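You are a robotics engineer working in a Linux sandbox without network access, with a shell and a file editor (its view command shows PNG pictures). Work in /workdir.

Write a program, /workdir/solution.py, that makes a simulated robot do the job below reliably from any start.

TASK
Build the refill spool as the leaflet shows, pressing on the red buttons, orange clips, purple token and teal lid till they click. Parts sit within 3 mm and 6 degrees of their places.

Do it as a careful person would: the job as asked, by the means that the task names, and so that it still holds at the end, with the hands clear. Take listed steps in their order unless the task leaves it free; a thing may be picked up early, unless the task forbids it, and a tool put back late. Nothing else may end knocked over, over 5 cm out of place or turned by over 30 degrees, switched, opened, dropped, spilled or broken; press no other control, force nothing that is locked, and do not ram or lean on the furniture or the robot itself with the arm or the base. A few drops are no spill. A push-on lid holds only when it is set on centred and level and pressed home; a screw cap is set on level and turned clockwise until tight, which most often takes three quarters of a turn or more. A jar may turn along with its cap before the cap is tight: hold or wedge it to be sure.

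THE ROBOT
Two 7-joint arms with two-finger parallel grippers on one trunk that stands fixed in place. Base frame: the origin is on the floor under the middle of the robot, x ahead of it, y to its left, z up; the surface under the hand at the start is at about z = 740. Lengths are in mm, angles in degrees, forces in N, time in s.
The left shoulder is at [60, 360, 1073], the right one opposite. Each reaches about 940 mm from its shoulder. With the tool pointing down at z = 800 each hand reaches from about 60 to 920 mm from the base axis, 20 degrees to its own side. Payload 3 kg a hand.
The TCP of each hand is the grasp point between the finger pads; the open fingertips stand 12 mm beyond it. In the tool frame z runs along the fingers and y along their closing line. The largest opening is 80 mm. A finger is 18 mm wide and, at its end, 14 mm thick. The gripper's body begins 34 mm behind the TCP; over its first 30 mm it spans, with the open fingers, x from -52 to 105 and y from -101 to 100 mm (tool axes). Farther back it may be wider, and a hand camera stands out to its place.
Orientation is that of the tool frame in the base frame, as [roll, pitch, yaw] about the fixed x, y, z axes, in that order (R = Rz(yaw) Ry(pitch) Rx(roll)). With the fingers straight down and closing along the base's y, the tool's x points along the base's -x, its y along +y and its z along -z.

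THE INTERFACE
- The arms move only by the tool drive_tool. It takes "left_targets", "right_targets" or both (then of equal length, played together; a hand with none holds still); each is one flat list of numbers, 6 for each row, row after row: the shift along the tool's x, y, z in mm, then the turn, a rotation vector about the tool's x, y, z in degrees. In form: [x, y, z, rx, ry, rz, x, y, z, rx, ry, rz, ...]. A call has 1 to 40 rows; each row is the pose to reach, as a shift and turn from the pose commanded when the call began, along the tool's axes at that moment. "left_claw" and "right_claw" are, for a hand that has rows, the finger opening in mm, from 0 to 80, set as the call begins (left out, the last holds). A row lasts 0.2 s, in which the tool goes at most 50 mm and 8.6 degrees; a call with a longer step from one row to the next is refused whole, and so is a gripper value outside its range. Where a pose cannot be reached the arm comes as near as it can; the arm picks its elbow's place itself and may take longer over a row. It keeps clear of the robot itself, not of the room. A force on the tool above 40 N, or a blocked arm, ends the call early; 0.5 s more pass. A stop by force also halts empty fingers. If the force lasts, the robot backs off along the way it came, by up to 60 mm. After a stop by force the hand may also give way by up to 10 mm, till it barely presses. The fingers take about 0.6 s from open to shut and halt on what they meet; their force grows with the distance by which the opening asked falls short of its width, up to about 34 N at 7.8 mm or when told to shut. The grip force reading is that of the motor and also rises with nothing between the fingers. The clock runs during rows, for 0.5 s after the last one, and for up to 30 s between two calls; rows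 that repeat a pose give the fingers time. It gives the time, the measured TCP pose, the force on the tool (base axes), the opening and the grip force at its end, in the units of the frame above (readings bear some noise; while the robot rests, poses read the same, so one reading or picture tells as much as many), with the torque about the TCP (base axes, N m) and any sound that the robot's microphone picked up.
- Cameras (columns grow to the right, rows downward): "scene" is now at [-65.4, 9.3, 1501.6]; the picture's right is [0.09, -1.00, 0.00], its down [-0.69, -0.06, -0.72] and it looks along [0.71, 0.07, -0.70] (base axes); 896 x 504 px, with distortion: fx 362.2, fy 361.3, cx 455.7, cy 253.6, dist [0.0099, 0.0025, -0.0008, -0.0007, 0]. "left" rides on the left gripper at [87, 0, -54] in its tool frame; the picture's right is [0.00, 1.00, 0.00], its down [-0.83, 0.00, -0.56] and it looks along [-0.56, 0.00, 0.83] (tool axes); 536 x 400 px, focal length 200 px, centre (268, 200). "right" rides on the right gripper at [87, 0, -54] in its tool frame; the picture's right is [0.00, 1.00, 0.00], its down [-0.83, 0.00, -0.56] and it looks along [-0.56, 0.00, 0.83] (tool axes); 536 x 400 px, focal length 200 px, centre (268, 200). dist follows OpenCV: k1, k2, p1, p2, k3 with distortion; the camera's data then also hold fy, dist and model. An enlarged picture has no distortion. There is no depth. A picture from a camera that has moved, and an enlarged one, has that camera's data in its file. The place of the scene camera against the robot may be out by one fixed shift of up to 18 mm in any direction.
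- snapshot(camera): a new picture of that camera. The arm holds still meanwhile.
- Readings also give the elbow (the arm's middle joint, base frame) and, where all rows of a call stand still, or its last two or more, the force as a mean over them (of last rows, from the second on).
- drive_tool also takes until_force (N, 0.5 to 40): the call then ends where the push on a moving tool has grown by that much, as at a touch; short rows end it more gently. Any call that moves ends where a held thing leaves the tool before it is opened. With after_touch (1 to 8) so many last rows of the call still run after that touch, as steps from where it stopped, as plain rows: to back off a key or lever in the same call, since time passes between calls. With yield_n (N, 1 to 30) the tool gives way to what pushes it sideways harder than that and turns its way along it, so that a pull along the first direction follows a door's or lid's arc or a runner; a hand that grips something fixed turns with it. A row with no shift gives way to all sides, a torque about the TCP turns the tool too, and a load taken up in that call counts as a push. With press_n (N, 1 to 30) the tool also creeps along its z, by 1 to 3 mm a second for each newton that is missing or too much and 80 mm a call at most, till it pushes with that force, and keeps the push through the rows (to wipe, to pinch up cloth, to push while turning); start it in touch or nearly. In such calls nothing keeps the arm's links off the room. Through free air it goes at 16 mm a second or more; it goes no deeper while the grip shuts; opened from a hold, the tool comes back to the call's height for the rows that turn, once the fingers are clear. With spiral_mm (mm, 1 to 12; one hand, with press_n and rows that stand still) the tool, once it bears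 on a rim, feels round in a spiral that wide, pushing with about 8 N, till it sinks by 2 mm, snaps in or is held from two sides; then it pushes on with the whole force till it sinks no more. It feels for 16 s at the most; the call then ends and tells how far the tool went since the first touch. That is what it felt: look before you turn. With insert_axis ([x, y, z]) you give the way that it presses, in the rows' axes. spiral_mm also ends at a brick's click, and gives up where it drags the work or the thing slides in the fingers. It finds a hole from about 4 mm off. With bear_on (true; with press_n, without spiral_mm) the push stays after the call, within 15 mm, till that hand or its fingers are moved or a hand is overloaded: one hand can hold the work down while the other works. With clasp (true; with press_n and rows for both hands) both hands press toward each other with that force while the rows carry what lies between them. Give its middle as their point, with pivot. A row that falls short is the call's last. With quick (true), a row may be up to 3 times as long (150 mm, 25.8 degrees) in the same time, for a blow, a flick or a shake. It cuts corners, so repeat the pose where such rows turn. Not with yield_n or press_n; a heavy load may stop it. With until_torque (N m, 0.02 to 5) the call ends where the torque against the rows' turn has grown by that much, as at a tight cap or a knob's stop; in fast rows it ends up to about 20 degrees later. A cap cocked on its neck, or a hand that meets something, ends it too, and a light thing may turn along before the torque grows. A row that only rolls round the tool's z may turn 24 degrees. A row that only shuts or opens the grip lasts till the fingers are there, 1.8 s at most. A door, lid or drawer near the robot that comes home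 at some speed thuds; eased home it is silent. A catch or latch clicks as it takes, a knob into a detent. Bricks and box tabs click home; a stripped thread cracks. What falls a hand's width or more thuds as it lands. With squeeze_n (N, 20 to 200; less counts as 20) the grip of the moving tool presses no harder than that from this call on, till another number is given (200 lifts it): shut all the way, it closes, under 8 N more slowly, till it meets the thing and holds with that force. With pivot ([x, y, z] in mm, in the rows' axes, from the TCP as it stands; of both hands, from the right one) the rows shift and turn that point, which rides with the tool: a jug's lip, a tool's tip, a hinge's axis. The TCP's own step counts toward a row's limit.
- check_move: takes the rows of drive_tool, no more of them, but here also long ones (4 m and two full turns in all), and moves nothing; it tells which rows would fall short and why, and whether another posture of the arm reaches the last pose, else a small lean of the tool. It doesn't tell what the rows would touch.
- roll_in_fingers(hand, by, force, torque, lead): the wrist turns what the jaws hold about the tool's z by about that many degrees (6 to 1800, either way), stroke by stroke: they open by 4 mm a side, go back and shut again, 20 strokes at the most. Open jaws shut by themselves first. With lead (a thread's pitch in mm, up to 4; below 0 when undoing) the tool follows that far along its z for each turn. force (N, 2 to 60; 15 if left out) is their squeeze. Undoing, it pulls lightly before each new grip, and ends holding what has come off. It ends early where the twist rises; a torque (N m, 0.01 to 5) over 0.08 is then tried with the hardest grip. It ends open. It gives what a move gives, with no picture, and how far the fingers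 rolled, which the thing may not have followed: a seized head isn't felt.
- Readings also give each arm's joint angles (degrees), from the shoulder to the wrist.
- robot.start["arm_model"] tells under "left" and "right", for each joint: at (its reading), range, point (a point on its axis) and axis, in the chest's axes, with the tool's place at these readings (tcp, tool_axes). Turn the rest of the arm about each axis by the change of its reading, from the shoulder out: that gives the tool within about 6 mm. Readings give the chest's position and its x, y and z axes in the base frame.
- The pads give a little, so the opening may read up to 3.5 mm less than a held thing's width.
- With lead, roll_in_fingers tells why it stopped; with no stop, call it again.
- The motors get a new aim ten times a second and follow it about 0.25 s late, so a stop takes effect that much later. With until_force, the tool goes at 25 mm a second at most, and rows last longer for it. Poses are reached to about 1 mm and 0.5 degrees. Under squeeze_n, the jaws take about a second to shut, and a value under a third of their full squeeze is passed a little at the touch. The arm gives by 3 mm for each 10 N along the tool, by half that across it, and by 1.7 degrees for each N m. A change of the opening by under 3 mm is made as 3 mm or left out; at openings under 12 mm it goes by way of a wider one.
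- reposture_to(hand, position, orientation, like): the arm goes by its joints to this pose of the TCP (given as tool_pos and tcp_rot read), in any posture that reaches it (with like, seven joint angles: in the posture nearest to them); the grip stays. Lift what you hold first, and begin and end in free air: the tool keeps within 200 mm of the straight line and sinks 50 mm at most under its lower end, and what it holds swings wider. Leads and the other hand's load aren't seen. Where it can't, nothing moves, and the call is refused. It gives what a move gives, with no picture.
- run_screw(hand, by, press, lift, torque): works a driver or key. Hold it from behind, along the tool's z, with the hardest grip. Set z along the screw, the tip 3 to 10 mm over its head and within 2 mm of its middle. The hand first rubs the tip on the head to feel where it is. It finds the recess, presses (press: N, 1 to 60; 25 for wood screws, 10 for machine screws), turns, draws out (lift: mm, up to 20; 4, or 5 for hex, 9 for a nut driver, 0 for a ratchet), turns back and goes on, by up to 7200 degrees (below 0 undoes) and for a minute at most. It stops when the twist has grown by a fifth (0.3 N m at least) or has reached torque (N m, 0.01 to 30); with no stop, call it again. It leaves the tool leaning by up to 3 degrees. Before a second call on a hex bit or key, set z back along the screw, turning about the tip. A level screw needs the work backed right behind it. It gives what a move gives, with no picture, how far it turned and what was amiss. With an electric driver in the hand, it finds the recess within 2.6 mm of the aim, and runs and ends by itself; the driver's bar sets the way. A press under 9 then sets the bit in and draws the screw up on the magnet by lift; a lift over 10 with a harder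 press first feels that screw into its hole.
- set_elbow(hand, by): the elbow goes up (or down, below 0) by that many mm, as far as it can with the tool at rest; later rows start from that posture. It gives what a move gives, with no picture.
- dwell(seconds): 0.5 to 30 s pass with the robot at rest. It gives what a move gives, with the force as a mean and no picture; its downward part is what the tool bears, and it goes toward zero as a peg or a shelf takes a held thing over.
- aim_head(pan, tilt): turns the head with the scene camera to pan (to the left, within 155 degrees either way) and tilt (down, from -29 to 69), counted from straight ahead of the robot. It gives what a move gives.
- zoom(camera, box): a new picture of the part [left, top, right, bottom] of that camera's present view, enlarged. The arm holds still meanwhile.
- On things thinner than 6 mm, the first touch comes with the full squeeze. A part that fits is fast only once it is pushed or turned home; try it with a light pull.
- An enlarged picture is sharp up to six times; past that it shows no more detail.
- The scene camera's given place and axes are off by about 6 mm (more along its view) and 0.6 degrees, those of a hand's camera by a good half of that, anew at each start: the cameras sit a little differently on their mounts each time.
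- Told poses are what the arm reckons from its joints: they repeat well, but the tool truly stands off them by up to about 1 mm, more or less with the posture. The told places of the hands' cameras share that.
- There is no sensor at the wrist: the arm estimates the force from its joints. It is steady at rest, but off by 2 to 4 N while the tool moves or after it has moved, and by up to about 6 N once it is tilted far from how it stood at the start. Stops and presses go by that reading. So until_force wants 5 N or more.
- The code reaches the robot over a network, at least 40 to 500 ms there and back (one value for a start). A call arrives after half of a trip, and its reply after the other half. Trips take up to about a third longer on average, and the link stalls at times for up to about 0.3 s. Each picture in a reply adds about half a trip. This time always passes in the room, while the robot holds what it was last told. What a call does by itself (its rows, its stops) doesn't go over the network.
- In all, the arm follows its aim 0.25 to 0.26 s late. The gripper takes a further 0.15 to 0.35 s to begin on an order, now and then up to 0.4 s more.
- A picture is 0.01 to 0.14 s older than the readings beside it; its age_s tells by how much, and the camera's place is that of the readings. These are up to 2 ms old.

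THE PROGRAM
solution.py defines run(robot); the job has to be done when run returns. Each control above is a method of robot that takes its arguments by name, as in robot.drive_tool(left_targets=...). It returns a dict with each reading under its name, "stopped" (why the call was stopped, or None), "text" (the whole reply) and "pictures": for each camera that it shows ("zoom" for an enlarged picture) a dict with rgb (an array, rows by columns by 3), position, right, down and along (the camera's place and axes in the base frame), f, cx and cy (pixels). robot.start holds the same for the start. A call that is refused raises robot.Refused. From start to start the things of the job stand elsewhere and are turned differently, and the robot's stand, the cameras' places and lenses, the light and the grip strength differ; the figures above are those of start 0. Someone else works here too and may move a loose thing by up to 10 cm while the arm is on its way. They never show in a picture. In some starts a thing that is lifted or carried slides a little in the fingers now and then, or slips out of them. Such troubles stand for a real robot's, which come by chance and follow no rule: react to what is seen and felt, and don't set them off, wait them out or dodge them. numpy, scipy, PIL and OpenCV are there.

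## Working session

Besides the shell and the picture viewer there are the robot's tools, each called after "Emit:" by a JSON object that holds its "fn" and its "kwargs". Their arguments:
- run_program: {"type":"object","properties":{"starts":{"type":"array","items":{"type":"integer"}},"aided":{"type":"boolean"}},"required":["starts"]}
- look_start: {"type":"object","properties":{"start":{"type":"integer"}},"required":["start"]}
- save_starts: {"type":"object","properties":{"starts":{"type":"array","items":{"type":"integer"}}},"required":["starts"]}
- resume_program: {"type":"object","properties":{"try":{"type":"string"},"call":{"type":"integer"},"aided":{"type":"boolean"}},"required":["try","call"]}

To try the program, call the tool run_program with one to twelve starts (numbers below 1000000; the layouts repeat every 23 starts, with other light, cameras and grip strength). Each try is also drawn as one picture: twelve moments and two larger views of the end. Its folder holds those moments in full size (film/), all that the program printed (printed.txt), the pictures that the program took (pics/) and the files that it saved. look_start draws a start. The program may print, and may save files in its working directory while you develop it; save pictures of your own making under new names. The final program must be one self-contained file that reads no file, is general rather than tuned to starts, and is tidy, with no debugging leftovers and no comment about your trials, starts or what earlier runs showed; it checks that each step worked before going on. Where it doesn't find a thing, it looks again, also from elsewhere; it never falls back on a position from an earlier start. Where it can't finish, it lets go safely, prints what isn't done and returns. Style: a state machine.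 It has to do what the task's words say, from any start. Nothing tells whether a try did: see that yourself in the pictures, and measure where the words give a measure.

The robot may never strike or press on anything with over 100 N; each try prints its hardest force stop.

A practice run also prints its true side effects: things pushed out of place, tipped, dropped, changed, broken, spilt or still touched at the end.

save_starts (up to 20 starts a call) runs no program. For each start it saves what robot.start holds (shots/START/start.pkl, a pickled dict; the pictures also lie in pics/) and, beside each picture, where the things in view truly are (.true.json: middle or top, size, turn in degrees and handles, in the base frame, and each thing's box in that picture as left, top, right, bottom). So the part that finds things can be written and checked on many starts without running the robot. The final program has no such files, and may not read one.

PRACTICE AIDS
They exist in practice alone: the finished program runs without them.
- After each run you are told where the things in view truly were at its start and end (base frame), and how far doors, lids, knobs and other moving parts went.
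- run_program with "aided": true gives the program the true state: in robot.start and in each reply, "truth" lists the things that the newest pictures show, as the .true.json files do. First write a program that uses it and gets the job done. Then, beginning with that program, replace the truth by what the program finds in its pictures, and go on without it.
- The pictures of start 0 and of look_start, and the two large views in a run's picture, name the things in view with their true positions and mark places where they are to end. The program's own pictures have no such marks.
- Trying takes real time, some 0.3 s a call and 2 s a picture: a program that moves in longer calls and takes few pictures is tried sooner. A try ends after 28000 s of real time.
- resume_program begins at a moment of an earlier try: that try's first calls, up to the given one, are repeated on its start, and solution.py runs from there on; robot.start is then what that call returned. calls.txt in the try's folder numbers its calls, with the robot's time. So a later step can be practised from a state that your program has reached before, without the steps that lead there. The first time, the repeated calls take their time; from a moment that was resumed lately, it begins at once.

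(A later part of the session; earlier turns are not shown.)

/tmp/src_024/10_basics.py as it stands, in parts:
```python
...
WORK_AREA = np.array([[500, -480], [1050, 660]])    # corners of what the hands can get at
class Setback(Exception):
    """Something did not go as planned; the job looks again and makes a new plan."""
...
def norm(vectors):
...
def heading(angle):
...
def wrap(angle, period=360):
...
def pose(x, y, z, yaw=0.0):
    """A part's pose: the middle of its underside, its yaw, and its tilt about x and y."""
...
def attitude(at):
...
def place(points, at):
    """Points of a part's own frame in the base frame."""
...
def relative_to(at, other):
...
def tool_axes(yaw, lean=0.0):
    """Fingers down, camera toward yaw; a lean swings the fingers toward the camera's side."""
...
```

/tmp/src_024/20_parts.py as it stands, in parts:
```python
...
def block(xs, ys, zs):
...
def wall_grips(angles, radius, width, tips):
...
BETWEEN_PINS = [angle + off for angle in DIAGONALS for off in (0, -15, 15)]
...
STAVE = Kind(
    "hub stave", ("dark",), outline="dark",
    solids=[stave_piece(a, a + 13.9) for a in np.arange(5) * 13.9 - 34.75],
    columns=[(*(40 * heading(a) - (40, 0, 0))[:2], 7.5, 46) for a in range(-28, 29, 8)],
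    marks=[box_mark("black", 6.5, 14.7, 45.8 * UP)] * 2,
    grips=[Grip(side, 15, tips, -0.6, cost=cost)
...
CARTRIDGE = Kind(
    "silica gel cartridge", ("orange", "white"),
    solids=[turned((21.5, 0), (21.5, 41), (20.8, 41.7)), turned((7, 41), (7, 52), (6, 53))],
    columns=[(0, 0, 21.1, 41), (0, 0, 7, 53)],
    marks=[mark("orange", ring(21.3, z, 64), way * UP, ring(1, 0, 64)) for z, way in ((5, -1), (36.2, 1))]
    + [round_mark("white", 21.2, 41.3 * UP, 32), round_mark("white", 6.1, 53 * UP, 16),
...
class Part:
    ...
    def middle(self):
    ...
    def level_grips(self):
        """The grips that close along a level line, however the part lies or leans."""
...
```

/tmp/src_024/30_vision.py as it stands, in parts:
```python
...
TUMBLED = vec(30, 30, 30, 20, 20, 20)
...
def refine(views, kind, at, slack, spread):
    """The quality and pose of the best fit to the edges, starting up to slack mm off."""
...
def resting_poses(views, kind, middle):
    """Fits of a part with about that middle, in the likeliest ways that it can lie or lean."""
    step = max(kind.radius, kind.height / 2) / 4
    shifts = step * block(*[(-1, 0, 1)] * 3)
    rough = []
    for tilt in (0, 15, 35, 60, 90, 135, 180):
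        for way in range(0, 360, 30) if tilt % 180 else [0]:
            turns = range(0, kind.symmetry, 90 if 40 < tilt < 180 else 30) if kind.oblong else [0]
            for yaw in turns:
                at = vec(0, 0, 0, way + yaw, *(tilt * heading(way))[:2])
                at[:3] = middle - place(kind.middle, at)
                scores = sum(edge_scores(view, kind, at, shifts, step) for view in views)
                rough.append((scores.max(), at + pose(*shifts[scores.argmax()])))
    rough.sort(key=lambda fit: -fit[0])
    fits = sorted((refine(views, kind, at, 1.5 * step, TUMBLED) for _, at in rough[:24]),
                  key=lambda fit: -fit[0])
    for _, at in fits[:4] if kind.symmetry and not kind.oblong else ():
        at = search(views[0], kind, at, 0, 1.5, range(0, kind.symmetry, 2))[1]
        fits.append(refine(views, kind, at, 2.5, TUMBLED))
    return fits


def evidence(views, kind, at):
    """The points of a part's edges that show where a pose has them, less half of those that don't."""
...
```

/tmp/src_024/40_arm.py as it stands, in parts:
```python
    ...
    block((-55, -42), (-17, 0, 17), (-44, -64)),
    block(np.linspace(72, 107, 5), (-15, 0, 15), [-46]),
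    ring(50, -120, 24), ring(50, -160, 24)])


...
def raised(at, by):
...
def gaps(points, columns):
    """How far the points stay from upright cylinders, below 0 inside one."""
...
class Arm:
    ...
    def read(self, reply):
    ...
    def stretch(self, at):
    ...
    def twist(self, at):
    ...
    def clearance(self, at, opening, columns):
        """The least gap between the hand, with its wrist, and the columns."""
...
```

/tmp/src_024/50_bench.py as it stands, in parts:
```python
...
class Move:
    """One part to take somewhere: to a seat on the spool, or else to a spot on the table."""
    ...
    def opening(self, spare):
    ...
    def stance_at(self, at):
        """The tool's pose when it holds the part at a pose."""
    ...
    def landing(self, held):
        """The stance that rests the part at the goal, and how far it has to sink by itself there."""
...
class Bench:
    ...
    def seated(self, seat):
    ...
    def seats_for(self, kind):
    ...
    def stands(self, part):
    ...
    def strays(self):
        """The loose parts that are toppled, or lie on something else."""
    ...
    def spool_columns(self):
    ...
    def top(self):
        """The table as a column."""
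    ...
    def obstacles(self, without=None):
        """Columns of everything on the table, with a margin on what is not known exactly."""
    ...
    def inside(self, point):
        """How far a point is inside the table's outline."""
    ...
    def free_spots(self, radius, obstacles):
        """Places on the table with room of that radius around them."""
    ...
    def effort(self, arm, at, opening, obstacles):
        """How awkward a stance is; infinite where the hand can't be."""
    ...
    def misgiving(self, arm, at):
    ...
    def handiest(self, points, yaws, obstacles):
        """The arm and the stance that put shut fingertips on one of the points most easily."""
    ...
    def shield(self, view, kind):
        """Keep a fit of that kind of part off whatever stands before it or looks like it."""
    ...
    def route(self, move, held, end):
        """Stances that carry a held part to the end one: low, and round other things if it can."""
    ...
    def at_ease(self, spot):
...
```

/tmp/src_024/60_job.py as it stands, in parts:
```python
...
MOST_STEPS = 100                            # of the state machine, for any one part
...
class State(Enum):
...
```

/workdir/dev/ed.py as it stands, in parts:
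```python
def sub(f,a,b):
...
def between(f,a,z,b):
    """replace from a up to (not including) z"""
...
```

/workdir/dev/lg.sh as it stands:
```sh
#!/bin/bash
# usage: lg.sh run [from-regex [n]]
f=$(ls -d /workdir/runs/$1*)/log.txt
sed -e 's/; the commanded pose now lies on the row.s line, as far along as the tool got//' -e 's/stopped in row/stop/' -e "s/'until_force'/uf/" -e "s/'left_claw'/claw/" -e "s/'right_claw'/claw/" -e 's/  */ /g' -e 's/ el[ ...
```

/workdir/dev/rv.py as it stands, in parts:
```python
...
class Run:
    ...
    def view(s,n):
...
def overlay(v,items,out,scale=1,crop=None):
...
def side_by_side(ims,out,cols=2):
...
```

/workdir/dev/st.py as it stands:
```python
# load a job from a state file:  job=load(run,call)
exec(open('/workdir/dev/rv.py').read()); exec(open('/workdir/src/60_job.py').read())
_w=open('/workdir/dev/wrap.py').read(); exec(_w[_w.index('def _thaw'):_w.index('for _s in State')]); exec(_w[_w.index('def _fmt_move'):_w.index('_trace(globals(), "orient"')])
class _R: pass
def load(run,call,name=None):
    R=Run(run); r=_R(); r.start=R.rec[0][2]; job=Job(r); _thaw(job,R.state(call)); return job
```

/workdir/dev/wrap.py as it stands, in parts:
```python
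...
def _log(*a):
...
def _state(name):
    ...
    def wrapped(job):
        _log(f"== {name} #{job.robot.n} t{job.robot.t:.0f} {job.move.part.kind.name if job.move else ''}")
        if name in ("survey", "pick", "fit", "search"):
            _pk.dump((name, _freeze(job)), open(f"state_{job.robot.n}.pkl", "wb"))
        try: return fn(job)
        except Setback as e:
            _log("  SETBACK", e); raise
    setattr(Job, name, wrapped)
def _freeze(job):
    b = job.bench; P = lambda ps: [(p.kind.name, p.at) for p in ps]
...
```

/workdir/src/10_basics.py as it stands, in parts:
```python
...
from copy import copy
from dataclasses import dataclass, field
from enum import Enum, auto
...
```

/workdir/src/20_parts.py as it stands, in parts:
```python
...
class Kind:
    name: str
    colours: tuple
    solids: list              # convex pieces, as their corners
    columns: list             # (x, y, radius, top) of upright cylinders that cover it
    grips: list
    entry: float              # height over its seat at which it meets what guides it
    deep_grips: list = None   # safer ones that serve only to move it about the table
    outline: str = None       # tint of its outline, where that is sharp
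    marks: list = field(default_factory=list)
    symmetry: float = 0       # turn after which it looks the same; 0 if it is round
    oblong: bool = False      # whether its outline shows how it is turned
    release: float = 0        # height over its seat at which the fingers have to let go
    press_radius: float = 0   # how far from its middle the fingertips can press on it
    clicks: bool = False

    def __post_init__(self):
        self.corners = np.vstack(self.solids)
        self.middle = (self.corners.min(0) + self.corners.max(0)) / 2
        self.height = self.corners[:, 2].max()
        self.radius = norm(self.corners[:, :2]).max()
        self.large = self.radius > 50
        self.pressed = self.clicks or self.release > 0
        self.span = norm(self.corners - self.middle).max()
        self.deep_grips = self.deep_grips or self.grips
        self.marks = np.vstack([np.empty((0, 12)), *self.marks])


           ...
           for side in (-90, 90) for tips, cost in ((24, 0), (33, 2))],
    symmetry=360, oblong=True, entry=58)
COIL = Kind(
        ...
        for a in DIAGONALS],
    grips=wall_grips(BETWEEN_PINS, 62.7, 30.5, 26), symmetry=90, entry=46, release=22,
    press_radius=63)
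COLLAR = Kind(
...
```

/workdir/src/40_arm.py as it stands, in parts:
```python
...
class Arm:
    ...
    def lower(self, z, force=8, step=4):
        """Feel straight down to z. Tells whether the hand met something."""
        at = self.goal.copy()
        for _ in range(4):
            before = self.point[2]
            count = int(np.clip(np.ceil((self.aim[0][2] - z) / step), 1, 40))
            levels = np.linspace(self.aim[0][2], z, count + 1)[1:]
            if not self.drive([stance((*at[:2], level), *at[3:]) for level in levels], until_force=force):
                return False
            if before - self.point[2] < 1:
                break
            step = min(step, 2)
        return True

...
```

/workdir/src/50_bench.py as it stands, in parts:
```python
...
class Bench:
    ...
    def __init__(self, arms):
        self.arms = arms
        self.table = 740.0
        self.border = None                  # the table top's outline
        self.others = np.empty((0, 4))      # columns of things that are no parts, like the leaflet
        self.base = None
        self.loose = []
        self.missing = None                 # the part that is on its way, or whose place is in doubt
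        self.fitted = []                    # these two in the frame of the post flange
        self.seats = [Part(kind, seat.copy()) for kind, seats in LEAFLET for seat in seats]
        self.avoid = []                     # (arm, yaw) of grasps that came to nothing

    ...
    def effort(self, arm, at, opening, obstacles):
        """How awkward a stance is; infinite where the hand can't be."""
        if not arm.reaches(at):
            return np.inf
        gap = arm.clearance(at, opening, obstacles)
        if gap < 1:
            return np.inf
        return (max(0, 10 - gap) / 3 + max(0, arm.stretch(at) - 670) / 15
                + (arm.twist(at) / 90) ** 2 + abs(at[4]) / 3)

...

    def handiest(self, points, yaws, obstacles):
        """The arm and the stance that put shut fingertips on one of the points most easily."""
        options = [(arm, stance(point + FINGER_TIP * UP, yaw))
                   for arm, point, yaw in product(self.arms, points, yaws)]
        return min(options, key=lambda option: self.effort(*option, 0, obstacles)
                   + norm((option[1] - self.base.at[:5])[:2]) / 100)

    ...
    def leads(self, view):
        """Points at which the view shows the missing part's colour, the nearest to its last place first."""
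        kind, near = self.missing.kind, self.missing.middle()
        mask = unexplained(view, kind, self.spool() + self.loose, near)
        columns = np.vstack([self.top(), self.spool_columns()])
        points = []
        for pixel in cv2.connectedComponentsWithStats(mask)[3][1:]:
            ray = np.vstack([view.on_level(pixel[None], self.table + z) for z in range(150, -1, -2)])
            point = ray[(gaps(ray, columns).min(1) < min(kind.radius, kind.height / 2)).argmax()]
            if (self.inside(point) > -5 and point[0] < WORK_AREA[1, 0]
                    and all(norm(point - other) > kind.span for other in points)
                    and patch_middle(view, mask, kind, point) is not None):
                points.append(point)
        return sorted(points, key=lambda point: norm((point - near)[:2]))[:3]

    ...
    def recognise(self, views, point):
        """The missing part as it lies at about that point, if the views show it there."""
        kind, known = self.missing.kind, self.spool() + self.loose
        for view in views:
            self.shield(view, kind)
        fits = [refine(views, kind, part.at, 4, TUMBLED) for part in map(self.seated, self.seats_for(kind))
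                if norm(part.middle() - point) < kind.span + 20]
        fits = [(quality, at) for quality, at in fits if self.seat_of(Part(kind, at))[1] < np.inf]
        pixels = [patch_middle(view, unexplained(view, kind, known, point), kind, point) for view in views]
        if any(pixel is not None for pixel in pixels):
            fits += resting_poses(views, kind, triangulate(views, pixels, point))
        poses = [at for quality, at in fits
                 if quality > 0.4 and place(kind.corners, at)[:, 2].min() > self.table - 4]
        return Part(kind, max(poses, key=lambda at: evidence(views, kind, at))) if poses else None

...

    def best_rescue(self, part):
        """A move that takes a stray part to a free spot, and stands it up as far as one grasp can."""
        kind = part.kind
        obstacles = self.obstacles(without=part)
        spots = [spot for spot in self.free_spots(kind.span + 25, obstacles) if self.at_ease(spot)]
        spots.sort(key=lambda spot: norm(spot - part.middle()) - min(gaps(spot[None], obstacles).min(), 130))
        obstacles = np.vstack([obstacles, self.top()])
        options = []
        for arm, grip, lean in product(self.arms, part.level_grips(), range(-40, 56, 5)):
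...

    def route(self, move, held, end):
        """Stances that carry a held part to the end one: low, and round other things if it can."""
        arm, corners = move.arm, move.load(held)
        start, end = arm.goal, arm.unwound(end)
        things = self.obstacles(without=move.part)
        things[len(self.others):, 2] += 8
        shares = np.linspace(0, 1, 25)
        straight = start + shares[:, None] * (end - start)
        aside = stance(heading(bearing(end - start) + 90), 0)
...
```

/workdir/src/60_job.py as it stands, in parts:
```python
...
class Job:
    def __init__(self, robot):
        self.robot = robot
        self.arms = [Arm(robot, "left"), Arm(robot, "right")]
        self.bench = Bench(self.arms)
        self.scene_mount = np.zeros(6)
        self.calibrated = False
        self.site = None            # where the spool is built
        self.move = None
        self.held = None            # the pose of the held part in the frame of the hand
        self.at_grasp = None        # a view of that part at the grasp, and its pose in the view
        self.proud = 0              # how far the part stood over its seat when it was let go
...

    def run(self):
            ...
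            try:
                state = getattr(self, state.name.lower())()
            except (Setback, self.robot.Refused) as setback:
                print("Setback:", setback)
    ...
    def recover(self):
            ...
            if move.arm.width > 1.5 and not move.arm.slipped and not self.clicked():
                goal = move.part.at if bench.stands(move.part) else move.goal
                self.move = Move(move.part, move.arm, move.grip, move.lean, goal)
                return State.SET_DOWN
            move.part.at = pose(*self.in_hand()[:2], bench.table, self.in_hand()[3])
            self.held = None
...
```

```bash
cd /workdir; sed -n 1125,1197p runs/024_start31/log.txt | grep -v "zoom\|take_stock\|map_table\|locate\|refine" | sed -e 's/  */ /g' | cut -c1-260; python3 - <<'E'
exec(open('/workdir/dev/rv.py').read())
R=Run('024_start31')
print(R.rec[0][2]['arm_model']['left'])
E
```

```text
== plan #664 t1258 
 plan: State.PICK lock button [629.44 -6.92 745.49 150. ] left grip(-110.27781409239665,-2,-4) w15 lean 15+35 -> [620. -75. 740.4 150. ] seat=False cost 0.0 
== pick #664 t1258 lock button
 #665 t1265 l n22 {'left_claw': 31.0} [632.9 -5.9 891.2] yaw39.7 F [0.1 1.5 0.4] w 30.8 el1290 
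 #666 t1267 l n5 [632.8 -5.7 833. ] yaw39.8 F [ 0. 1.4 -1. ] w 30.8 el1264 
 #667 t1268 l n5 [632.7 -5.9 782.5] yaw39.8 F [-0.1 0.4 -0.3] w 30.8 el1236 
 #668 t1270 l n7 {'until_force': 8} [632.3 -6.7 758. ] yaw39.8 F [ 0.7 -0.1 -1. ] w 30.8 el1221 
 #669 t1272 l n1 {'left_claw': 0.0} [632.2 -6.6 758.1] yaw39.8 F [ 0.6 0. -0.9] w 14.0 el1221 
== set_down #669 t1272 lock button
 route: lift [74. 74. 74. 72. 62. 52. 43. 33. 23.] len 75 of 75 
 #670 t1274 l n6 [632.4 -6. 827.4] yaw39.8 F [ 1.5 0. -2. ] w 14.0 el1261 
 #671 t1276 l n8 [615.4 -79.9 776.4] yaw39.8 F [ 1.3 1.9 -0.4] w 13.8 el1183 
 #672 t1278 l n4 [615.4 -79. 771.7] yaw39.8 F [ 0.4 2.5 -0.9] w 13.8 el1180 
 #673 t1280 l n8 {'until_force': 8} [615.2 -79.1 756.6] yaw39.8 F [ 0.7 1.9 -1.2] w 13.8 el1169 
 #674 t1281 l n1 {'left_claw': 25.0} [615.2 -79.1 756.6] yaw40.3 F [ 0.8 1.8 -0.7] w 24.8 el1168 
 #675 t1283 l n5 [615.1 -78.9 796.1] yaw40.3 F [ 0.7 1.3 -2.9] w 24.8 el1196 
== survey #675 t1283 lock button
== search #675 t1283 
 #676 t1285 l n6 [615. -78.9 890.7] yaw40.1 F [ 1.9 1.2 -1.3] w 24.8 el1249 
 #677 t1290 l n23 [379.4 550. 999.6] yaw179.9 F [-0.7 0.3 -1.9] w 24.8 el1377 
 #678 t1292 l n0 {'hand': 'left', 'position': [380.0, 550.0, 1000.0], 'orientation': [180, 0, 180], 'like': [-12, -27, -20, 156, -12, 50, -22]} [379.6 549.7 999.8] yaw179.9 F [ 0.5 0.6 -1.1] w 24.8 el1390 
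 leads: [[622.0, -79.0, 746.0], [1048.0, -107.0, 746.0], [1044.0, 189.0, 746.0]] 
 vantages: right [[577.0, -53.0, 896.0, 150.0, 0.0], [596.0, -124.0, 896.0, 240.0, 0.0], [667.0, -105.0, 896.0, 330.0, 0.0]] 
 #681 t1296 r n16 {'right_claw': 80.0} [576.6 -52.5 895.4] yaw149.8 F [ 1.2 0.5 -0.4] w 79.6 el1333 
 #683 t1300 r n15 {'right_claw': 80.0} [ 596.2 -122.9 895.6] yaw-120.2 F [ 1. -0.9 -0.5] w 79.6 el1337 
 #685 t1305 r n15 {'right_claw': 80.0} [ 666.8 -104.5 896. ] yaw-30.0 F [ 1.4 -1.1 -0.5] w 79.6 el1284 
 recognise: at [621.78 -78.8 746.4 ] -> [620.14 -77.99 753.26 0. 180.49 -4.41] tilt 179 mid [620.14 -77.93 746.76] q [np.float64(0.64), np.float64(1.0), np.float64(0.99)] proud inf (1.2s)
== survey #686 t1305 
 #687 t1311 r n23 [ 380.2 -550.2 1000.1] yaw-180.0 F [ 1.1 -0.2 1.1] w 79.6 el1390 
 #688 t1313 r n0 {'hand': 'right', 'position': [380.0, -550.0, 1000.0], 'orientation': [180, 0, 180], 'like': [-12, -27, -20, 156, -12, 50, -22]} [ 380.4 -550.7 999.7] yaw-180.0 F [ 0.5 -0.3 0.9] w 79.6 el1390 
== plan #690 t1313 
 plan: State.PICK lock button [620.14 -77.99 753.26 0. ] left grip(42.205101398482384,0,0) w15 lean 50-80 -> [ 665. -135. 740.4 60. ] seat=False cost 0.0 (2.3s)
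== pick #690 t1313 lock button
 #691 t1322 l n23 {'left_claw': 31.0} [617.5 -81.3 891.2] yaw42.4 F [ 0.9 1.8 -0.8] w 30.8 el1240 
 #692 t1324 l n5 [616.9 -81.2 832.1] yaw42.4 F [ 1.9 1.4 -0.4] w 30.8 el1209 
 #693 t1325 l n5 [616.8 -80.9 777.8] yaw42.4 F [ 1.2 1.8 -1.7] w 30.8 el1175 
 #694 t1327 l n6 {'until_force': 8} [616.3 -81.5 756.9] yaw42.4 F [ 1.1 1.8 -1.4] w 30.8 el1160 
 #695 t1328 l n1 {'left_claw': 0.0} [616.3 -81.4 757. ] yaw42.4 F [ 1.1 1.8 -1.4] w 13.8 el1160 
== set_down #695 t1328 lock button
 route: lift [31. 35. 43. 52. 60. 69. 74. 74. 74.] len 65 of 65 
 #696 t1330 l n4 [616.2 -81.5 775.2] yaw42.4 F [ 1.3 0.9 -2.2] w 13.8 el1173 
 #697 t1335 l n17 [ 663.4 -126.2 817.4] yaw102.6 F [0.2 1.7 0.1] w 13.8 el1174 
 #698 t1336 l n5 [ 663.3 -126. 788.6] yaw103.2 F [-0.9 -0.8 1.9] w 13.8 el1156 heard: pop stopped in row 4 (left hand): the force on the tool passed its limit at 50 N (the readings are from after the stop); the commanded pose is now the measured one
 SETBACK the left hand was stopped: stopped in row 4 (left hand): the force on the tool passed its limit at 50 N (the readings are from after the stop); the commanded pose is now the measured one
== recover #698 t1336 lock button
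 #699 t1337 r n0 {'seconds': 0.5} [ 379.9 -550.3 1000.2] yaw-180.0 F [ 1. -1.1 0.7] w 79.6 el1390 
 #700 t1338 r n0 {'seconds': 0.5} [ 379.9 -550.3 1000.2] yaw-180.0 F [ 0.8 -1. 0.8] w 79.6 el1390 
== set_down #700 t1338 lock button
 route: lift [73. 73. 73. 73. 73. 73. 73. 73. 73.] len 15 of 15 
 #701 t1340 l n4 [ 663.8 -125.1 816.3] yaw102.5 F [-0.4 1.7 -0.3] w 13.8 el1175 
 #702 t1342 l n14 [ 663.3 -131.9 817.1] yaw102.6 F [ 0.4 -0.3 -0.1] w 13.8 el1058 
 SETBACK the left hand did not get where it was sent
== recover #702 t1342 lock button
 #703 t1344 r n0 {'seconds': 0.5} [ 380. -550.1 1000.2] yaw-180.0 F [ 0.6 -0.8 0.5] w 79.6 el1390 
 #704 t1345 r n0 {'seconds': 0.5} [ 380. -550.1 1000.2] yaw-180.0 F [ 0.6 -0.7 0.4] w 79.6 el1390 
== set_down #704 t1345 lock button
 route: lift [73. 73. 73. 73. 73. 73. 73. 73. 73.] len 9 of 9 
 #705 t1346 l n3 [ 663.1 -131.8 816.8] yaw102.6 F [ 0.6 0.1 -0.3] w 13.8 el1053 
 #706 t1347 l n9 [ 662.7 -130.5 816.9] yaw102.6 F [ 0.3 -0.4 -0.7] w 13.8 el1053 
 SETBACK the left hand did not get where it was sent
{'at': [8.27, -16.34, 7.86, 146.05, 2.78, 50.28, 13.9], 'range': [[-164.0, 164.0], [-99.0, 99.0], [-164.0, 164.0], [6.0, 174.0], [-164.0, 164.0], [-33.0, 179.0], [-209.0, 119.0]], 'point': [[60.0, 360.0, 0.0], [60.0, 360.0, 0.0], [-28.0, 372.8, 303.2], [48.0, 350.3, 326.2], [384.4, 262.4, 143.7], [384.4, 262.4, 143.7], [469.7, 241.2, 36.5]], 'axis': [[0.0, 0.0, -1.0], [0.1438, 0.9896, 0.0], [0.2785, -0.0404, -0.9596], [0.2723, 0.9614, 0.0385], [-0.7454, 0.1855, 0.6403], [0.2424, 0.9702, 0.0012], [0.0013, -0.0016, 1.0]], 'slides': [False, False, False, False, False, False, False], 'tcp': [469.5, 241.4, -63.5], 'tool_axes': [[-1.0, 0.0024, 0.0013], [0.0024, 1.0, 0.0016], [-0.0013, 0.0016, -1.0]]}
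```

```bash
cd /workdir; cat > dev/t_post.py <<'E'
exec(open('/workdir/dev/st.py').read())
job=load('024_start30',136); b=job.bench
s=b.strays()[0]
obst=np.vstack([b.obstacles(without=s),b.top()])
print(relative_to(b.base.at,pose(*s.middle())), place(STAVE.corners,s.at)[:,2].max())
for g in s.level_grips():
  for up in (0,4,8,12):
    res=[]
    for lean in range(-40,56,5):
        m=Move(s,b.arms[0],g,lean,s.at); st=raised(m.stance_at(s.at),up)
        res.append([max(a.clearance(st,m.opening(sp),obst) for a in b.arms[:1]) for sp in (16,8)])
    print(round(wrap(g.yaw+s.at[3]-b.base.at[3])),round(g.width),up,(st[2]).round(),np.max(res,0), np.arange(-40,56,5)[np.argmax(res,0)])
E
python3 dev/t_post.py
```

```text
[10.35 -3.16 13.2  64.3   0.    0.  ] 766.8455027890408
104 46 0 761.0 [-3.61 -3.37] [5 5]
104 46 4 765.0 [-3.61 -3.37] [5 5]
104 46 8 769.0 [-2.63 -2.52] [0 0]
104 46 12 773.0 [-2.63 -2.52] [0 0]
-76 46 0 761.0 [-3.61 -3.37] [-5 -5]
-76 46 4 765.0 [-3.61 -3.37] [-5 -5]
-76 46 8 769.0 [-2.63 -2.52] [0 0]
-76 46 12 773.0 [-2.63 -2.52] [0 0]
-166 54 0 761.0 [-3.77 -4.95] [-25  45]
-166 54 4 765.0 [-3.77 -4.95] [-25  45]
-166 54 8 769.0 [-3.77 -4.95] [-25  45]
-166 54 12 773.0 [-3.62 -4.72] [25 25]
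14 54 0 761.0 [-3.61 -4.71] [45 45]
14 54 4 765.0 [-3.61 -4.71] [45 45]
14 54 8 769.0 [-3.61 -4.71] [45 45]
14 54 12 773.0 [-3.61 -4.71] [45 45]
```

```bash
cd /workdir; cat > dev/t_post.py <<'E'
exec(open('/workdir/dev/st.py').read())
from dataclasses import replace
job=load('024_start30',136); b=job.bench
s=b.strays()[0]
obst=np.vstack([b.obstacles(without=s),b.top()])
for g in s.level_grips():
 for side in (-16,16):
  for up in (0,8,12):
    res=[]
    for lean in range(-40,56,5):
        m=Move(s,b.arms[0],g,lean,s.at); st=raised(m.stance_at(s.at),up); st[:3]+=side*heading(st[3])
        res.append([max(a.clearance(st,m.opening(sp),obst) for a in b.arms[:1]) for sp in (16,8)])
    print(round(wrap(g.yaw+s.at[3]-b.base.at[3])),round(g.width),side,up,(st[2]).round(),np.max(res,0), np.arange(-40,56,5)[np.argmax(res,0)])
E
python3 dev/t_post.py
```

```text
104 46 -16 0 761.0 [-4.07 -3.31] [55 55]
104 46 -16 8 769.0 [-3.84 -3.12] [0 0]
104 46 -16 12 773.0 [-3.84 -3.12] [0 0]
104 46 16 0 761.0 [-3.52 -2.64] [-25 -30]
104 46 16 8 769.0 [-3.17 -1.08] [30 45]
104 46 16 12 773.0 [-3.17 -0.87] [30 40]
-76 46 -16 0 761.0 [-2.8  -2.64] [45 30]
-76 46 -16 8 769.0 [-2.8  -1.66] [ 45 -35]
-76 46 -16 12 773.0 [-2.78 -0.87] [ 45 -40]
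-76 46 16 0 761.0 [-3.7 -3.8] [45 50]
-76 46 16 8 769.0 [-3.7  -3.12] [45  0]
-76 46 16 12 773.0 [-3.7  -3.12] [45  0]
-166 54 -16 0 761.0 [ 0.09 -0.37] [55 55]
-166 54 -16 8 769.0 [ 0.09 -0.37] [55 55]
-166 54 -16 12 773.0 [ 0.33 -0.11] [0 0]
-166 54 16 0 761.0 [-3.87 -3.58] [  0 -25]
-166 54 16 8 769.0 [-3.87 -3.28] [0 0]
-166 54 16 12 773.0 [-3.87 -3.28] [0 0]
14 54 -16 0 761.0 [-3.87 -3.58] [ 0 25]
14 54 -16 8 769.0 [-3.87 -3.28] [0 0]
14 54 -16 12 773.0 [-3.87 -3.28] [0 0]
14 54 16 0 761.0 [-3.55 -3.55] [-30 -30]
14 54 16 8 769.0 [-0.8 -0.8] [0 0]
14 54 16 12 773.0 [ 0.33 -0.11] [0 0]
```

```bash
cd /workdir; W=200 dev/lg.sh 024_start33 "DROP silica" 400 | grep -v "^ #" | head -30;  cat > dev/t_cart.py <<'E'
exec(open('/workdir/dev/st.py').read())
R=Run('024_start33')
job=load('024_start33',654); b=job.bench
vs=[R.view(n) for n in (659,662,665)]
side_by_side([overlay(v,[],None) for v in vs]+[overlay(R.view(660),[],None)],'/tmp/a.png')
print(b.base.at)
E
python3 dev/t_cart.py
```

```text
DROP silica gel cartridge at [ 0.7 0.35 94.6 ] k 25
 SETBACK test drop
== recover #651 t1057 silica gel cartridge
== survey #654 t1060 silica gel cartridge
== search #654 t1060 
 locate: spool q0.54 [708.13 59.13 740.1 -63.08] d [ 0.82 -0.88 0. -0.25] 
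 leads: [[687.0, 58.0, 836.0]] 
 vantages: left [[732.0, 84.0, 986.0, 30.0, 0.0], [661.0, 103.0, 986.0, 120.0, 0.0], [642.0, 33.0, 986.0, 210.0, 0.0]] 
 locate: spool q0.94 [707.32 60.06 740.1 -62.78] d [0. 0.05 0. 0.06] 
 locate: spool q0.86 [707.3 60.15 740.1 -62.78] d [-0.02 0.09 0. -0.01] 
 locate: spool q0.93 [707.11 60.17 740.1 -62.81] d [-0.19 0.02 0. -0.03] 
 recognise: at [687.13 58.44 836.1 ] -> None (1.1s)
 vantages: left [[752.0, 86.0, 934.0, 30.0, 0.0], [681.0, 105.0, 934.0, 120.0, 0.0], [662.0, 34.0, 934.0, 210.0, 0.0]] 
 locate: spool q0.84 [707.06 60.09 740.1 -62.77] d [-0.05 -0.08 0. 0.04] 
 locate: spool q0.75 [707.37 60.2 740.1 -62.77] d [0.31 0.11 0. 0. ] 
 locate: spool q0.89 [707.44 60.07 740.1 -62.83] d [ 0.07 -0.13 0. -0.06] 
 refine: silica gel cartridge q0.12 [708.25 62.79 756.95 -2.83 2.27 -2.31] d [ 0.81 2.73 -0.65 0. 2.27 -2.31] 
 recognise: at [707.11 60.17 784.1 ] -> None 
 vantages: left [[796.0, 125.0, 1017.0, 30.0, 0.0], [648.0, 164.0, 1017.0, 120.0, 0.0], [604.0, 1.0, 1017.0, 210.0, 0.0]] 
 locate: spool q0.82 [707.28 59.89 740.1 -62.77] d [-0.17 -0.17 0. 0.06] 
 locate: spool q0.80 [707.28 60.37 740.1 -62.8 ] d [ 0.01 0.47 0. -0.03] 
 locate: spool q0.89 [707.27 60.48 740.1 -62.81] d [-0.01 0.11 0. -0.01] 
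 leads: [[726.0, 72.0, 836.0]] 
 vantages: left [[770.0, 98.0, 986.0, 30.0, 0.0], [700.0, 117.0, 986.0, 120.0, 0.0], [681.0, 46.0, 986.0, 210.0, 0.0]] 
 locate: spool q0.88 [707.32 60.17 740.1 -62.77] d [ 0.05 -0.31 0. 0.04] 
 locate: spool q0.89 [707.37 60.17 740.1 -62.78] d [ 0.05 -0. 0. -0.01] 
 locate: spool q0.93 [707.33 60.08 740.1 -62.81] d [-0.04 -0.09 0. -0.03] 
 recognise: at [725.67 72.17 836.1 ] -> None (1.1s)
 leads: [[697.0, 80.0, 836.0]] 
 vantages: left [[742.0, 105.0, 986.0, 30.0, 0.0], [672.0, 124.0, 986.0, 120.0, 0.0], [653.0, 54.0, 986.0, 210.0, 0.0]] 
[707.31  60.01 740.1  -62.84   0.     0.  ]
```

View /tmp/a.png

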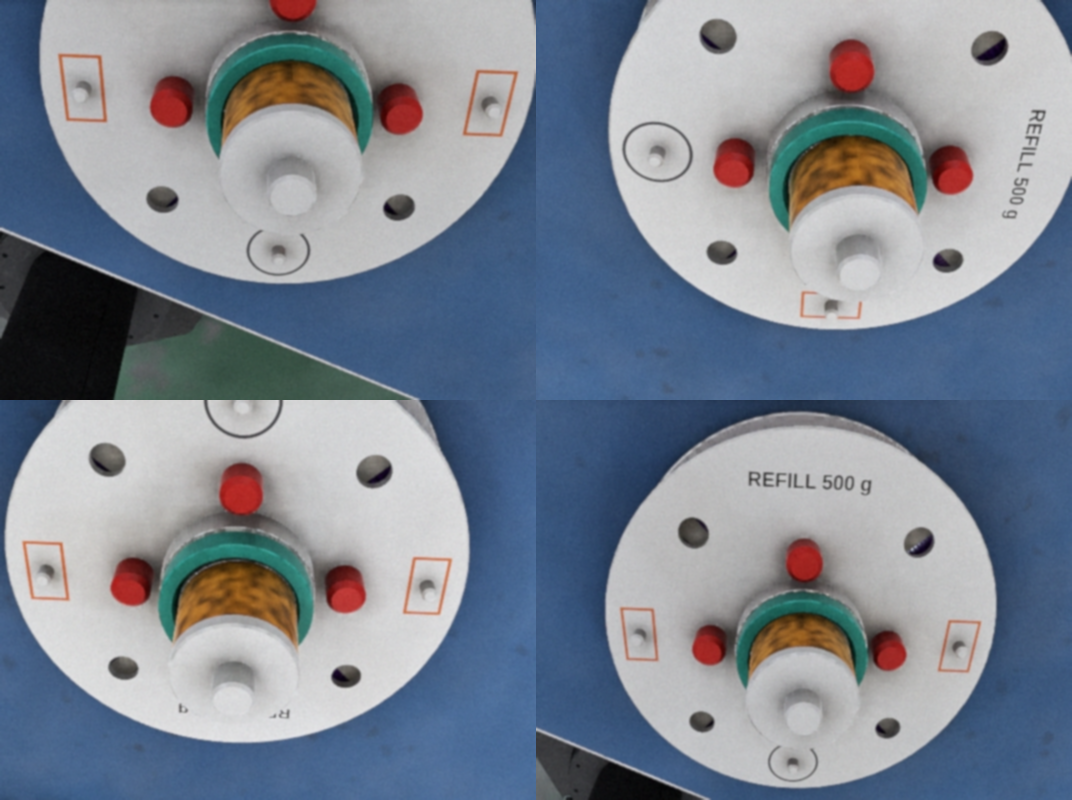

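```bash
cd /workdir; cat > dev/t_cart.py <<'E'
exec(open('/workdir/dev/st.py').read())
R=Run('024_start33')
job=load('024_start33',654); b=job.bench
kind=CARTRIDGE
for ns in ((659,662,665),(668,671,674)):
    vs=[R.view(n) for n in ns]
    for v in vs: b.shield(v,kind)
    seat=b.seated(b.seats_for(kind)[0]); best=[]
    for rise in range(0,61,6):
        q,at=refine(vs,kind,raised(seat.at,rise),4,TUMBLED); print(rise,round(q,2),at-seat.at,evidence(vs,kind,at)); best.append((evidence(vs,kind,at),at))
    at=max(best,key=lambda x:x[0])[1]
    if ns[0]==659: side_by_side([overlay(v,[(kind,at)],None) for v in vs],'/tmp/a.png')
E
python3 dev/t_cart.py
```

```text
0 0.15 [ 2.7   2.79  2.95  0.    1.5  -2.91] -27.0
6 0.12 [ 2.62  2.77  6.13  0.    2.91 -3.08] -33.0
12 0.28 [ 0.24 -0.36 14.68  0.   -1.23  0.11] -10.0
18 0.28 [ 4.7   3.35 15.27  0.    3.17 -4.93] -11.0
24 0.07 [ 3.75  0.22 23.87  0.   -0.79 -4.17] -86.5
30 0.09 [ 5.18 -1.07 33.1   0.   -3.28 -7.  ] -80.5
36 0.08 [  8.65   2.13  38.07   0.     1.91 -11.99] -82.0
42 0.22 [-1.12  0.43 46.09  0.    0.96 -0.04] -36.0
48 0.53 [ 0.33  1.51 51.74  0.    0.45  0.91] 79.0
54 0.54 [ 0.36  1.53 51.74  0.    0.47  0.88] 80.5
60 0.52 [ 0.39  1.51 51.75  0.    0.43  0.84] 77.5Traceback (most recent call last):
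  File "/workdir/dev/t_cart.py", line 6, in <module>
    vs=[R.view(n) for n in ns]
        ~~~~~~^^^
  File "<string>", line 27, in view
KeyError: 'camera'
```

View /tmp/a.png

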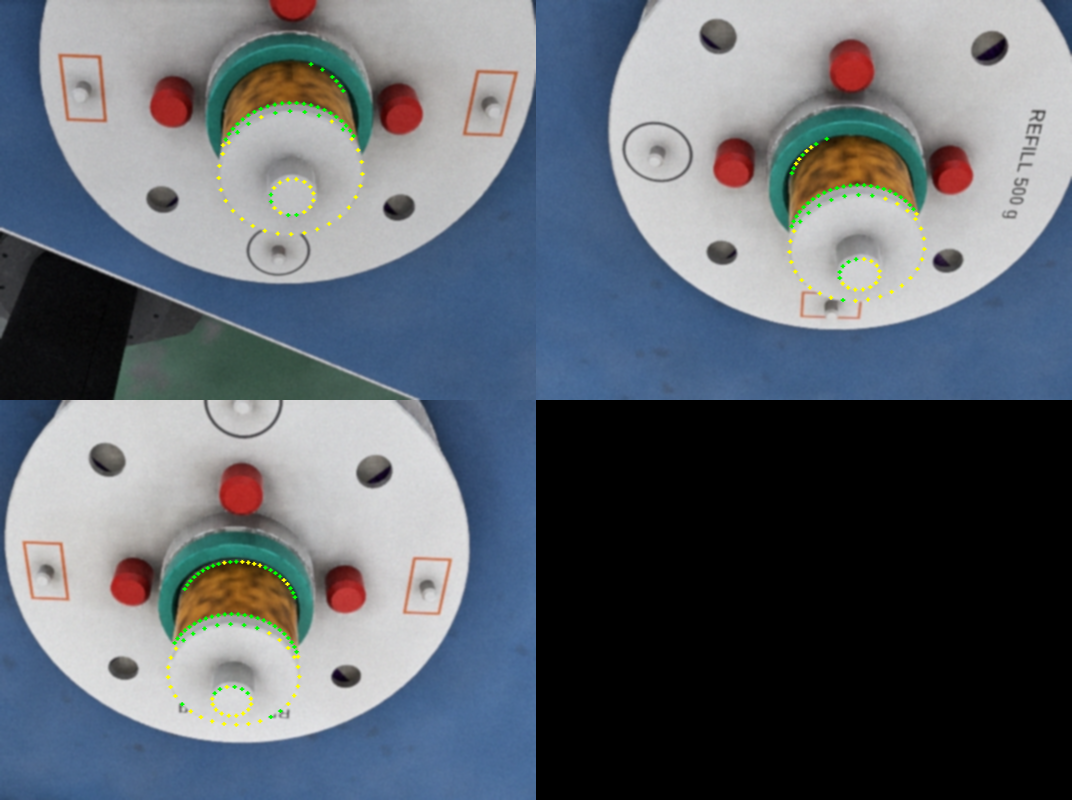

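```bash
cd /workdir; cat > /tmp/e.py <<'E'
exec(open('/workdir/dev/ed.py').read())
# reversible kinds
sub('p','''    oblong: bool = False      # whether its outline shows how it is turned
''','''    oblong: bool = False      # whether its outline shows how it is turned
    reversible: bool = False  # whether it is the same upside down
''')
sub('p','symmetry=360, oblong=True, entry=58)','symmetry=360, oblong=True, reversible=True, entry=58)')
sub('p','''    grips=wall_grips(BETWEEN_PINS, 62.7, 30.5, 26), symmetry=90, entry=46, release=22,
    press_radius=63)''','''    grips=wall_grips(BETWEEN_PINS, 62.7, 30.5, 26),
    symmetry=90, reversible=True, entry=46, release=22, press_radius=63)''')
sub('v','    for tilt in (0, 15, 35, 60, 90, 135, 180):','    for tilt in (0, 15, 35, 60, 90) + (() if kind.reversible else (135, 180)):')
# hand model
sub('a','''    block(np.linspace(72, 107, 5), (-15, 0, 15), [-46]),
''','''    block(np.linspace(72, 107, 5), (-15, 0, 15), [-46]),
    block([112], (-25, 0, 25), [-62]), block([100], (-25, 0, 25), [-80]),
''')
# leads
sub('B','''        columns = np.vstack([self.top(), self.spool_columns()])
        points = []''','''        columns = np.vstack([self.top(), self.spool_columns()])
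        columns, tall = columns[columns[:, 2] > 20], self.others[self.others[:, 3] > self.table + 150]
        points = []''')
sub('B','''            if (self.inside(point) > -5 and point[0] < WORK_AREA[1, 0]
''','''            if (self.inside(point) > -5 and point[0] < WORK_AREA[1, 0] and (gaps(point[None], tall) > 0).all()
''')
sub('B','''        fits = [refine(views, kind, part.at, 4, TUMBLED) for part in map(self.seated, self.seats_for(kind))
                if norm(part.middle() - point) < kind.span + 20]
''','''        seats = [self.seated(seat).at for seat in self.seats_for(kind)]
        fits = [refine(views, kind, raised(at, proud), 4, TUMBLED) for proud in range(0, kind.entry + 1, 6)
                for at in seats if norm((at[:3] - point)[:2]) < kind.span + 20]
''')
between('B','''    def best_rescue(self, part):''','''    def route(self, move, held, end):''','''    def choose_landing(self, move, held):
        """Aim a move at the free spot nearby where the hand is most at ease. Tells whether there is one."""
        obstacles = self.obstacles(without=move.part)
        spots = [spot for spot in self.free_spots(move.part.kind.span + 25, obstacles) if self.at_ease(spot)]
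        spots.sort(key=lambda spot: norm(spot - move.part.middle()) - min(gaps(spot[None], obstacles).min(), 130))
        obstacles = np.vstack([obstacles + (0, 0, 10, 10), self.top()])
        ends = []
        for spot, yaw in product(spots[:60:5], range(0, 360, 30)):
            move.goal = pose(*spot, yaw)
            end = move.landing(held)[0]
            ends.append((self.effort(move.arm, end, move.opening(16), obstacles), move.goal))
        effort, move.goal = min(ends, key=lambda end: end[0], default=(np.inf, move.goal))
        return effort < np.inf

    def best_rescue(self, part):
        """A move that takes a stray part to a free spot, and stands it up as far as one grasp can."""
        obstacles = np.vstack([self.obstacles(without=part), self.top()])
        options = []
        for arm, grip, lean in product(self.arms, part.level_grips(), range(-40, 56, 5)):
            move = Move(part, arm, grip, lean, part.at)
            start = move.stance_at(part.at)
            held = relative_to(pose(*start[:4]), part.at)
            axis = attitude(held)[:, 2] @ tool_axes(0, lean)
            if axis[2] > -0.99 if part.kind.large else move.load(held)[:, 2].min() < -31:
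                continue
            taking = grip.cost + self.effort(arm, start, move.opening(16), obstacles)
            for end_lean in range(-40, 66, 5) if taking < np.inf else ():
                move = Move(part, arm, grip, lean, part.at, pitch=end_lean - lean)
                upright = tool_axes(0, end_lean)[2] @ axis
                tilt = np.degrees(np.arccos(np.clip(abs(upright) if part.kind.reversible else upright, -1, 1)))
                short = move.landing(held)[1]
                if short < 3:
                    options.append((taking + tilt + abs(end_lean) / 3 + short, move, held))
        for _, move, held in sorted(options, key=lambda option: option[0])[:40]:
            if self.choose_landing(move, held):
                return move

''')
E
python3 /tmp/e.py; grep -n "misgiving" src/*.py
```

```text
src/50_bench.py:170:    def misgiving(self, arm, at):
src/50_bench.py:256:            taking += self.misgiving(arm, start)
```

```bash
cd /workdir; cat > /tmp/e.py <<'E'
exec(open('/workdir/dev/ed.py').read())
between('B','''        return (max(0, 10 - gap) / 3''','''    def handiest(''','''        failures = sum(other is arm and abs(wrap(yaw - at[3])) < 35 for other, yaw in self.avoid)
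        return (max(0, 10 - gap) / 3 + max(0, arm.stretch(at) - 670) / 15
                + (arm.twist(at) / 90) ** 2 + abs(at[4]) / 3 + 3 * failures)

''')
sub('B','''            taking += self.misgiving(arm, start)
''','')
sub('B','# (arm, yaw) of grasps that came to nothing','# (arm, yaw) of stances that came to nothing')
sub('j','''                goal = move.part.at if bench.stands(move.part) else move.goal
                self.move = Move(move.part, move.arm, move.grip, move.lean, goal)
                return State.SET_DOWN
''','''                self.move = replace(move, goal=move.part.at, seat=None)
                if not bench.stands(move.part):
                    bench.avoid.append((move.arm, move.landing(self.held)[0][3]))
                    bench.choose_landing(self.move, self.held)
                return State.SET_DOWN
''')
sub('b','from dataclasses import dataclass, field','from dataclasses import dataclass, field, replace')
E
python3 /tmp/e.py; W=220 dev/lg.sh 024_start31 "DROP hub" 600 | grep -v "^ #\|locate\|==" | head -40
```

```text
DROP hub stave at [89. 35.85 66.1 ] k 19
 SETBACK test drop
 leads: [[804.0, 140.0, 762.0], [956.0, 81.0, 762.0], [1008.0, 61.0, 762.0]] 
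 vantages: left [[826.0, 171.0, 912.0, 30.0, 0.0], [778.0, 185.0, 912.0, 120.0, 0.0], [759.0, 114.0, 912.0, 210.0, 0.0]] 
 recognise: at [804.03 139.82 762.4 ] -> [798.38 135.32 753.58 197.08 -29.15 85.87] tilt 91 mid [820.06 142.59 750.54] q [np.float64(0.48), np.float64(0.74), np.float64(0.59)] proud inf (3.2s)
 plan: State.PICK hub stave [798.38 135.32 753.58 197.08] left grip(-178.3137343876815,-9,-0) w54 lean 5+55 -> [620. 420. 740.4 300. ] seat=False cost 0.0 
 route: lift [29. 32. 34. 40. 84. 86. 86. 74. 66.] len 370 of 336 
 leads: [[593.0, 426.0, 762.0], [839.0, 341.0, 762.0], [956.0, 82.0, 762.0]] 
 vantages: left [[618.0, 471.0, 912.0, 60.0, 0.0], [548.0, 452.0, 912.0, 150.0, 0.0], [567.0, 381.0, 912.0, 240.0, 0.0]] 
 recognise: at [592.59 426.02 762.4 ] -> [596.51 454.14 754.36 123.85 76.22 48.71] tilt 90 mid [608.88 434.9 751.41] q [np.float64(0.61), np.float64(0.67), np.float64(0.77)] proud inf (2.9s)
 plan: State.PICK hub stave [596.51 454.14 754.36 123.85] left grip(-361.28389556227654,-9,0) w54 lean 50-85 -> [650. 495. 740.4 150. ] seat=False cost 0.0 
 route: lift [47. 47. 47. 47. 47. 43. 43. 43. 43.] len 74 of 74 
 leads: [[634.0, 487.0, 762.0], [665.0, 515.0, 762.0], [840.0, 342.0, 762.0]] 
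 vantages: left [[660.0, 532.0, 912.0, 60.0, 0.0], [590.0, 513.0, 912.0, 150.0, 0.0], [609.0, 442.0, 912.0, 240.0, 0.0]] 
 recognise: at [634.41 487.15 762.4 ] -> [643.67 496.85 740.73 150.1 -0.18 0.05] tilt 0 mid [646.09 495.54 763.63] q [np.float64(0.56), np.float64(0.82), np.float64(0.62)] proud inf (3.1s)
 plan: State.PICK hub stave [641.3 497.82 740.4 150.67] left grip(90,-1,0) w15 lean 0+0 -> [745. 77.83 744.4 26.04] seat=True cost 3.8 
 refine: hub stave q0.80 [644.37 497.5 740.4 148.7 0. 0. ] d [ 0.02 0.06 0. -0.46 0. 0. ] 
 refine: hub stave q0.82 [ 1.78 -0.76 -35.38 -88.2 0. -0.89] d [ 1.5 -0.16 0.82 1.8 0. -0.89] 
 route: lift [15. 15. 27. 62. 62. 44. 22. 77. 80.] len 440 of 431 
DROP hub stave at [38.8 73.63 77.5 ] k 22
 SETBACK test drop
 leads: [[681.0, 123.0, 824.0], [956.0, 82.0, 762.0], [839.0, 342.0, 762.0]] 
 vantages: left [[726.0, 149.0, 974.0, 30.0, 0.0], [655.0, 168.0, 974.0, 120.0, 0.0], [636.0, 97.0, 974.0, 210.0, 0.0]] 
 recognise: at [680.87 122.72 824.4 ] -> None (3.1s)
 vantages: left [[822.0, 167.0, 912.0, 60.0, 0.0], [815.0, 137.0, 912.0, 150.0, 0.0], [799.0, 86.0, 912.0, 240.0, 0.0]] 
 recognise: at [955.64 82.3 762.4 ] -> None (3.0s)
 vantages: left [[845.0, 386.0, 912.0, 60.0, 0.0], [794.0, 368.0, 912.0, 150.0, 0.0], [813.0, 297.0, 912.0, 240.0, 0.0]] 
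 recognise: at [839.22 341.65 762.4 ] -> None 
 vantages: left [[788.0, 103.0, 917.0, 30.0, 0.0], [717.0, 122.0, 917.0, 120.0, 0.0], [698.0, 51.0, 917.0, 210.0, 0.0]] 
 refine: hub stave q0.11 [732.3 30.42 750.97 -52.88 1.61 -5.3 ] d [ 5.47 6.12 6.57 11.03 1.61 -5.3 ] 
 refine: hub stave q0.07 [745.87 70.51 748.22 27.2 -7.42 -3.33] d [ 0.7 -7.31 3.82 1.11 -7.42 -3.33] 
 refine: hub stave q0.05 [686.13 90.95 748.34 121.95 0.52 4.97] d [-5.52 -5.2 3.94 5.86 0.52 4.97] 
 recognise: at [743.21 76.74 767.3 ] -> [745.65 134.49 744.63 43.68 0.1 0.27] tilt 0 mid [743.75 132.53 767.54] q [np.float64(0.84), np.float64(0.75), np.float64(0.6)] proud inf (3.1s)
 plan: State.PICK hub stave [745.65 134.49 744.63 43.68] left grip(-0.0002870687626881363,-3,-0) w54 lean 0+0 -> [635. 510. 740.4 150. ] seat=False cost 0.0 
 route: lift [19. 19. 25. 62. 62. 62. 15. 15. 15.] len 414 of 392 
 plan: State.PICK hub stave [668.13 308.4 740.4 292.72] left grip(90,-1,0) w15 lean 0+0 -> [745.16 77.82 744.4 26.09] seat=True cost 3.9 
 refine: hub stave q0.80 [667.67 307.78 740.4 291.72 0. 0. ] d [-0.35 -0.51 0. -0.45 0. 0. ] 
 refine: hub stave q0.60 [ 1.67 0.64 -34.86 -89.14 0. -0.22] d [ 1.54 1.24 1.24 0.86 0. -0.22] 
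 route: lift [15. 15. 15. 15. 15. 32. 64. 77. 80.] len 259 of 244 
 stayed: q0.59
```

```bash
cd /workdir; cat > /tmp/e.py <<'E'
exec(open('/workdir/dev/ed.py').read())
sub('j','''            self.site = None
            raise Setback("no way''','''            self.site, self.steps = None, self.steps + MOST_STEPS // 5
            raise Setback("no way''')
sub('a','''        for _ in range(4):
            before = self.point[2]''','''        for attempt in range(4):
            before = self.point[2]''')
sub('a','if before - self.point[2] < 1:','if attempt and before - self.point[2] < 1:')
sub('j','except (Setback, self.robot.Refused) as setback:','except (Setback, self.robot.Refused, ValueError, cv2.error) as setback:')
sub('w','''        except Setback as e:
            _log("  SETBACK", e); raise''','''        except Setback as e:
            _log("  SETBACK", e); raise
        except Exception:
            _log("  SETBACK EXC", _tb.format_exc()); raise''')
E
python3 /tmp/e.py; X=dev/x_drop.py python3 dev/build.py dev; cat dev/build.py
```

```text
built 1968 lines
"""python3 dev/build.py [clean | dev [run_dir call]]"""
exec(open('/workdir/dev/lib.py').read())
src=''.join(open(f).read() for f in SRC)
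if sys.argv[1:2]!=['clean']:
    blob=None
    if len(sys.argv)>3:
        d=pickle.load(open(f'{sys.argv[2]}/state_{sys.argv[3]}.pkl','rb'))[1]
        whole=pickle.load(open('/workdir/shots/%s/start.pkl'%sys.argv[4],'rb'))['pictures']['scene'] if len(sys.argv)>4 else pickle.load(open('/workdir/shots/%d/start.pkl'%int(sys.argv[2].split('start')[1].split('_')[0]),'rb'))['pictures']['scene']
        blob=pickle.dumps((d,{k:v for k,v in whole.items() if k!='rgb'},int(sys.argv[3])))
    src+=open('/workdir/dev/wrap.py').read()+f'\n_RESUME = {blob!r}\n'
import os
if os.environ.get('X'): src+=open(os.environ['X']).read()
open('/workdir/solution.py','w').write(src)
compile(src,'solution.py','exec'); print('built',len(src.split('\n')),'lines')
```

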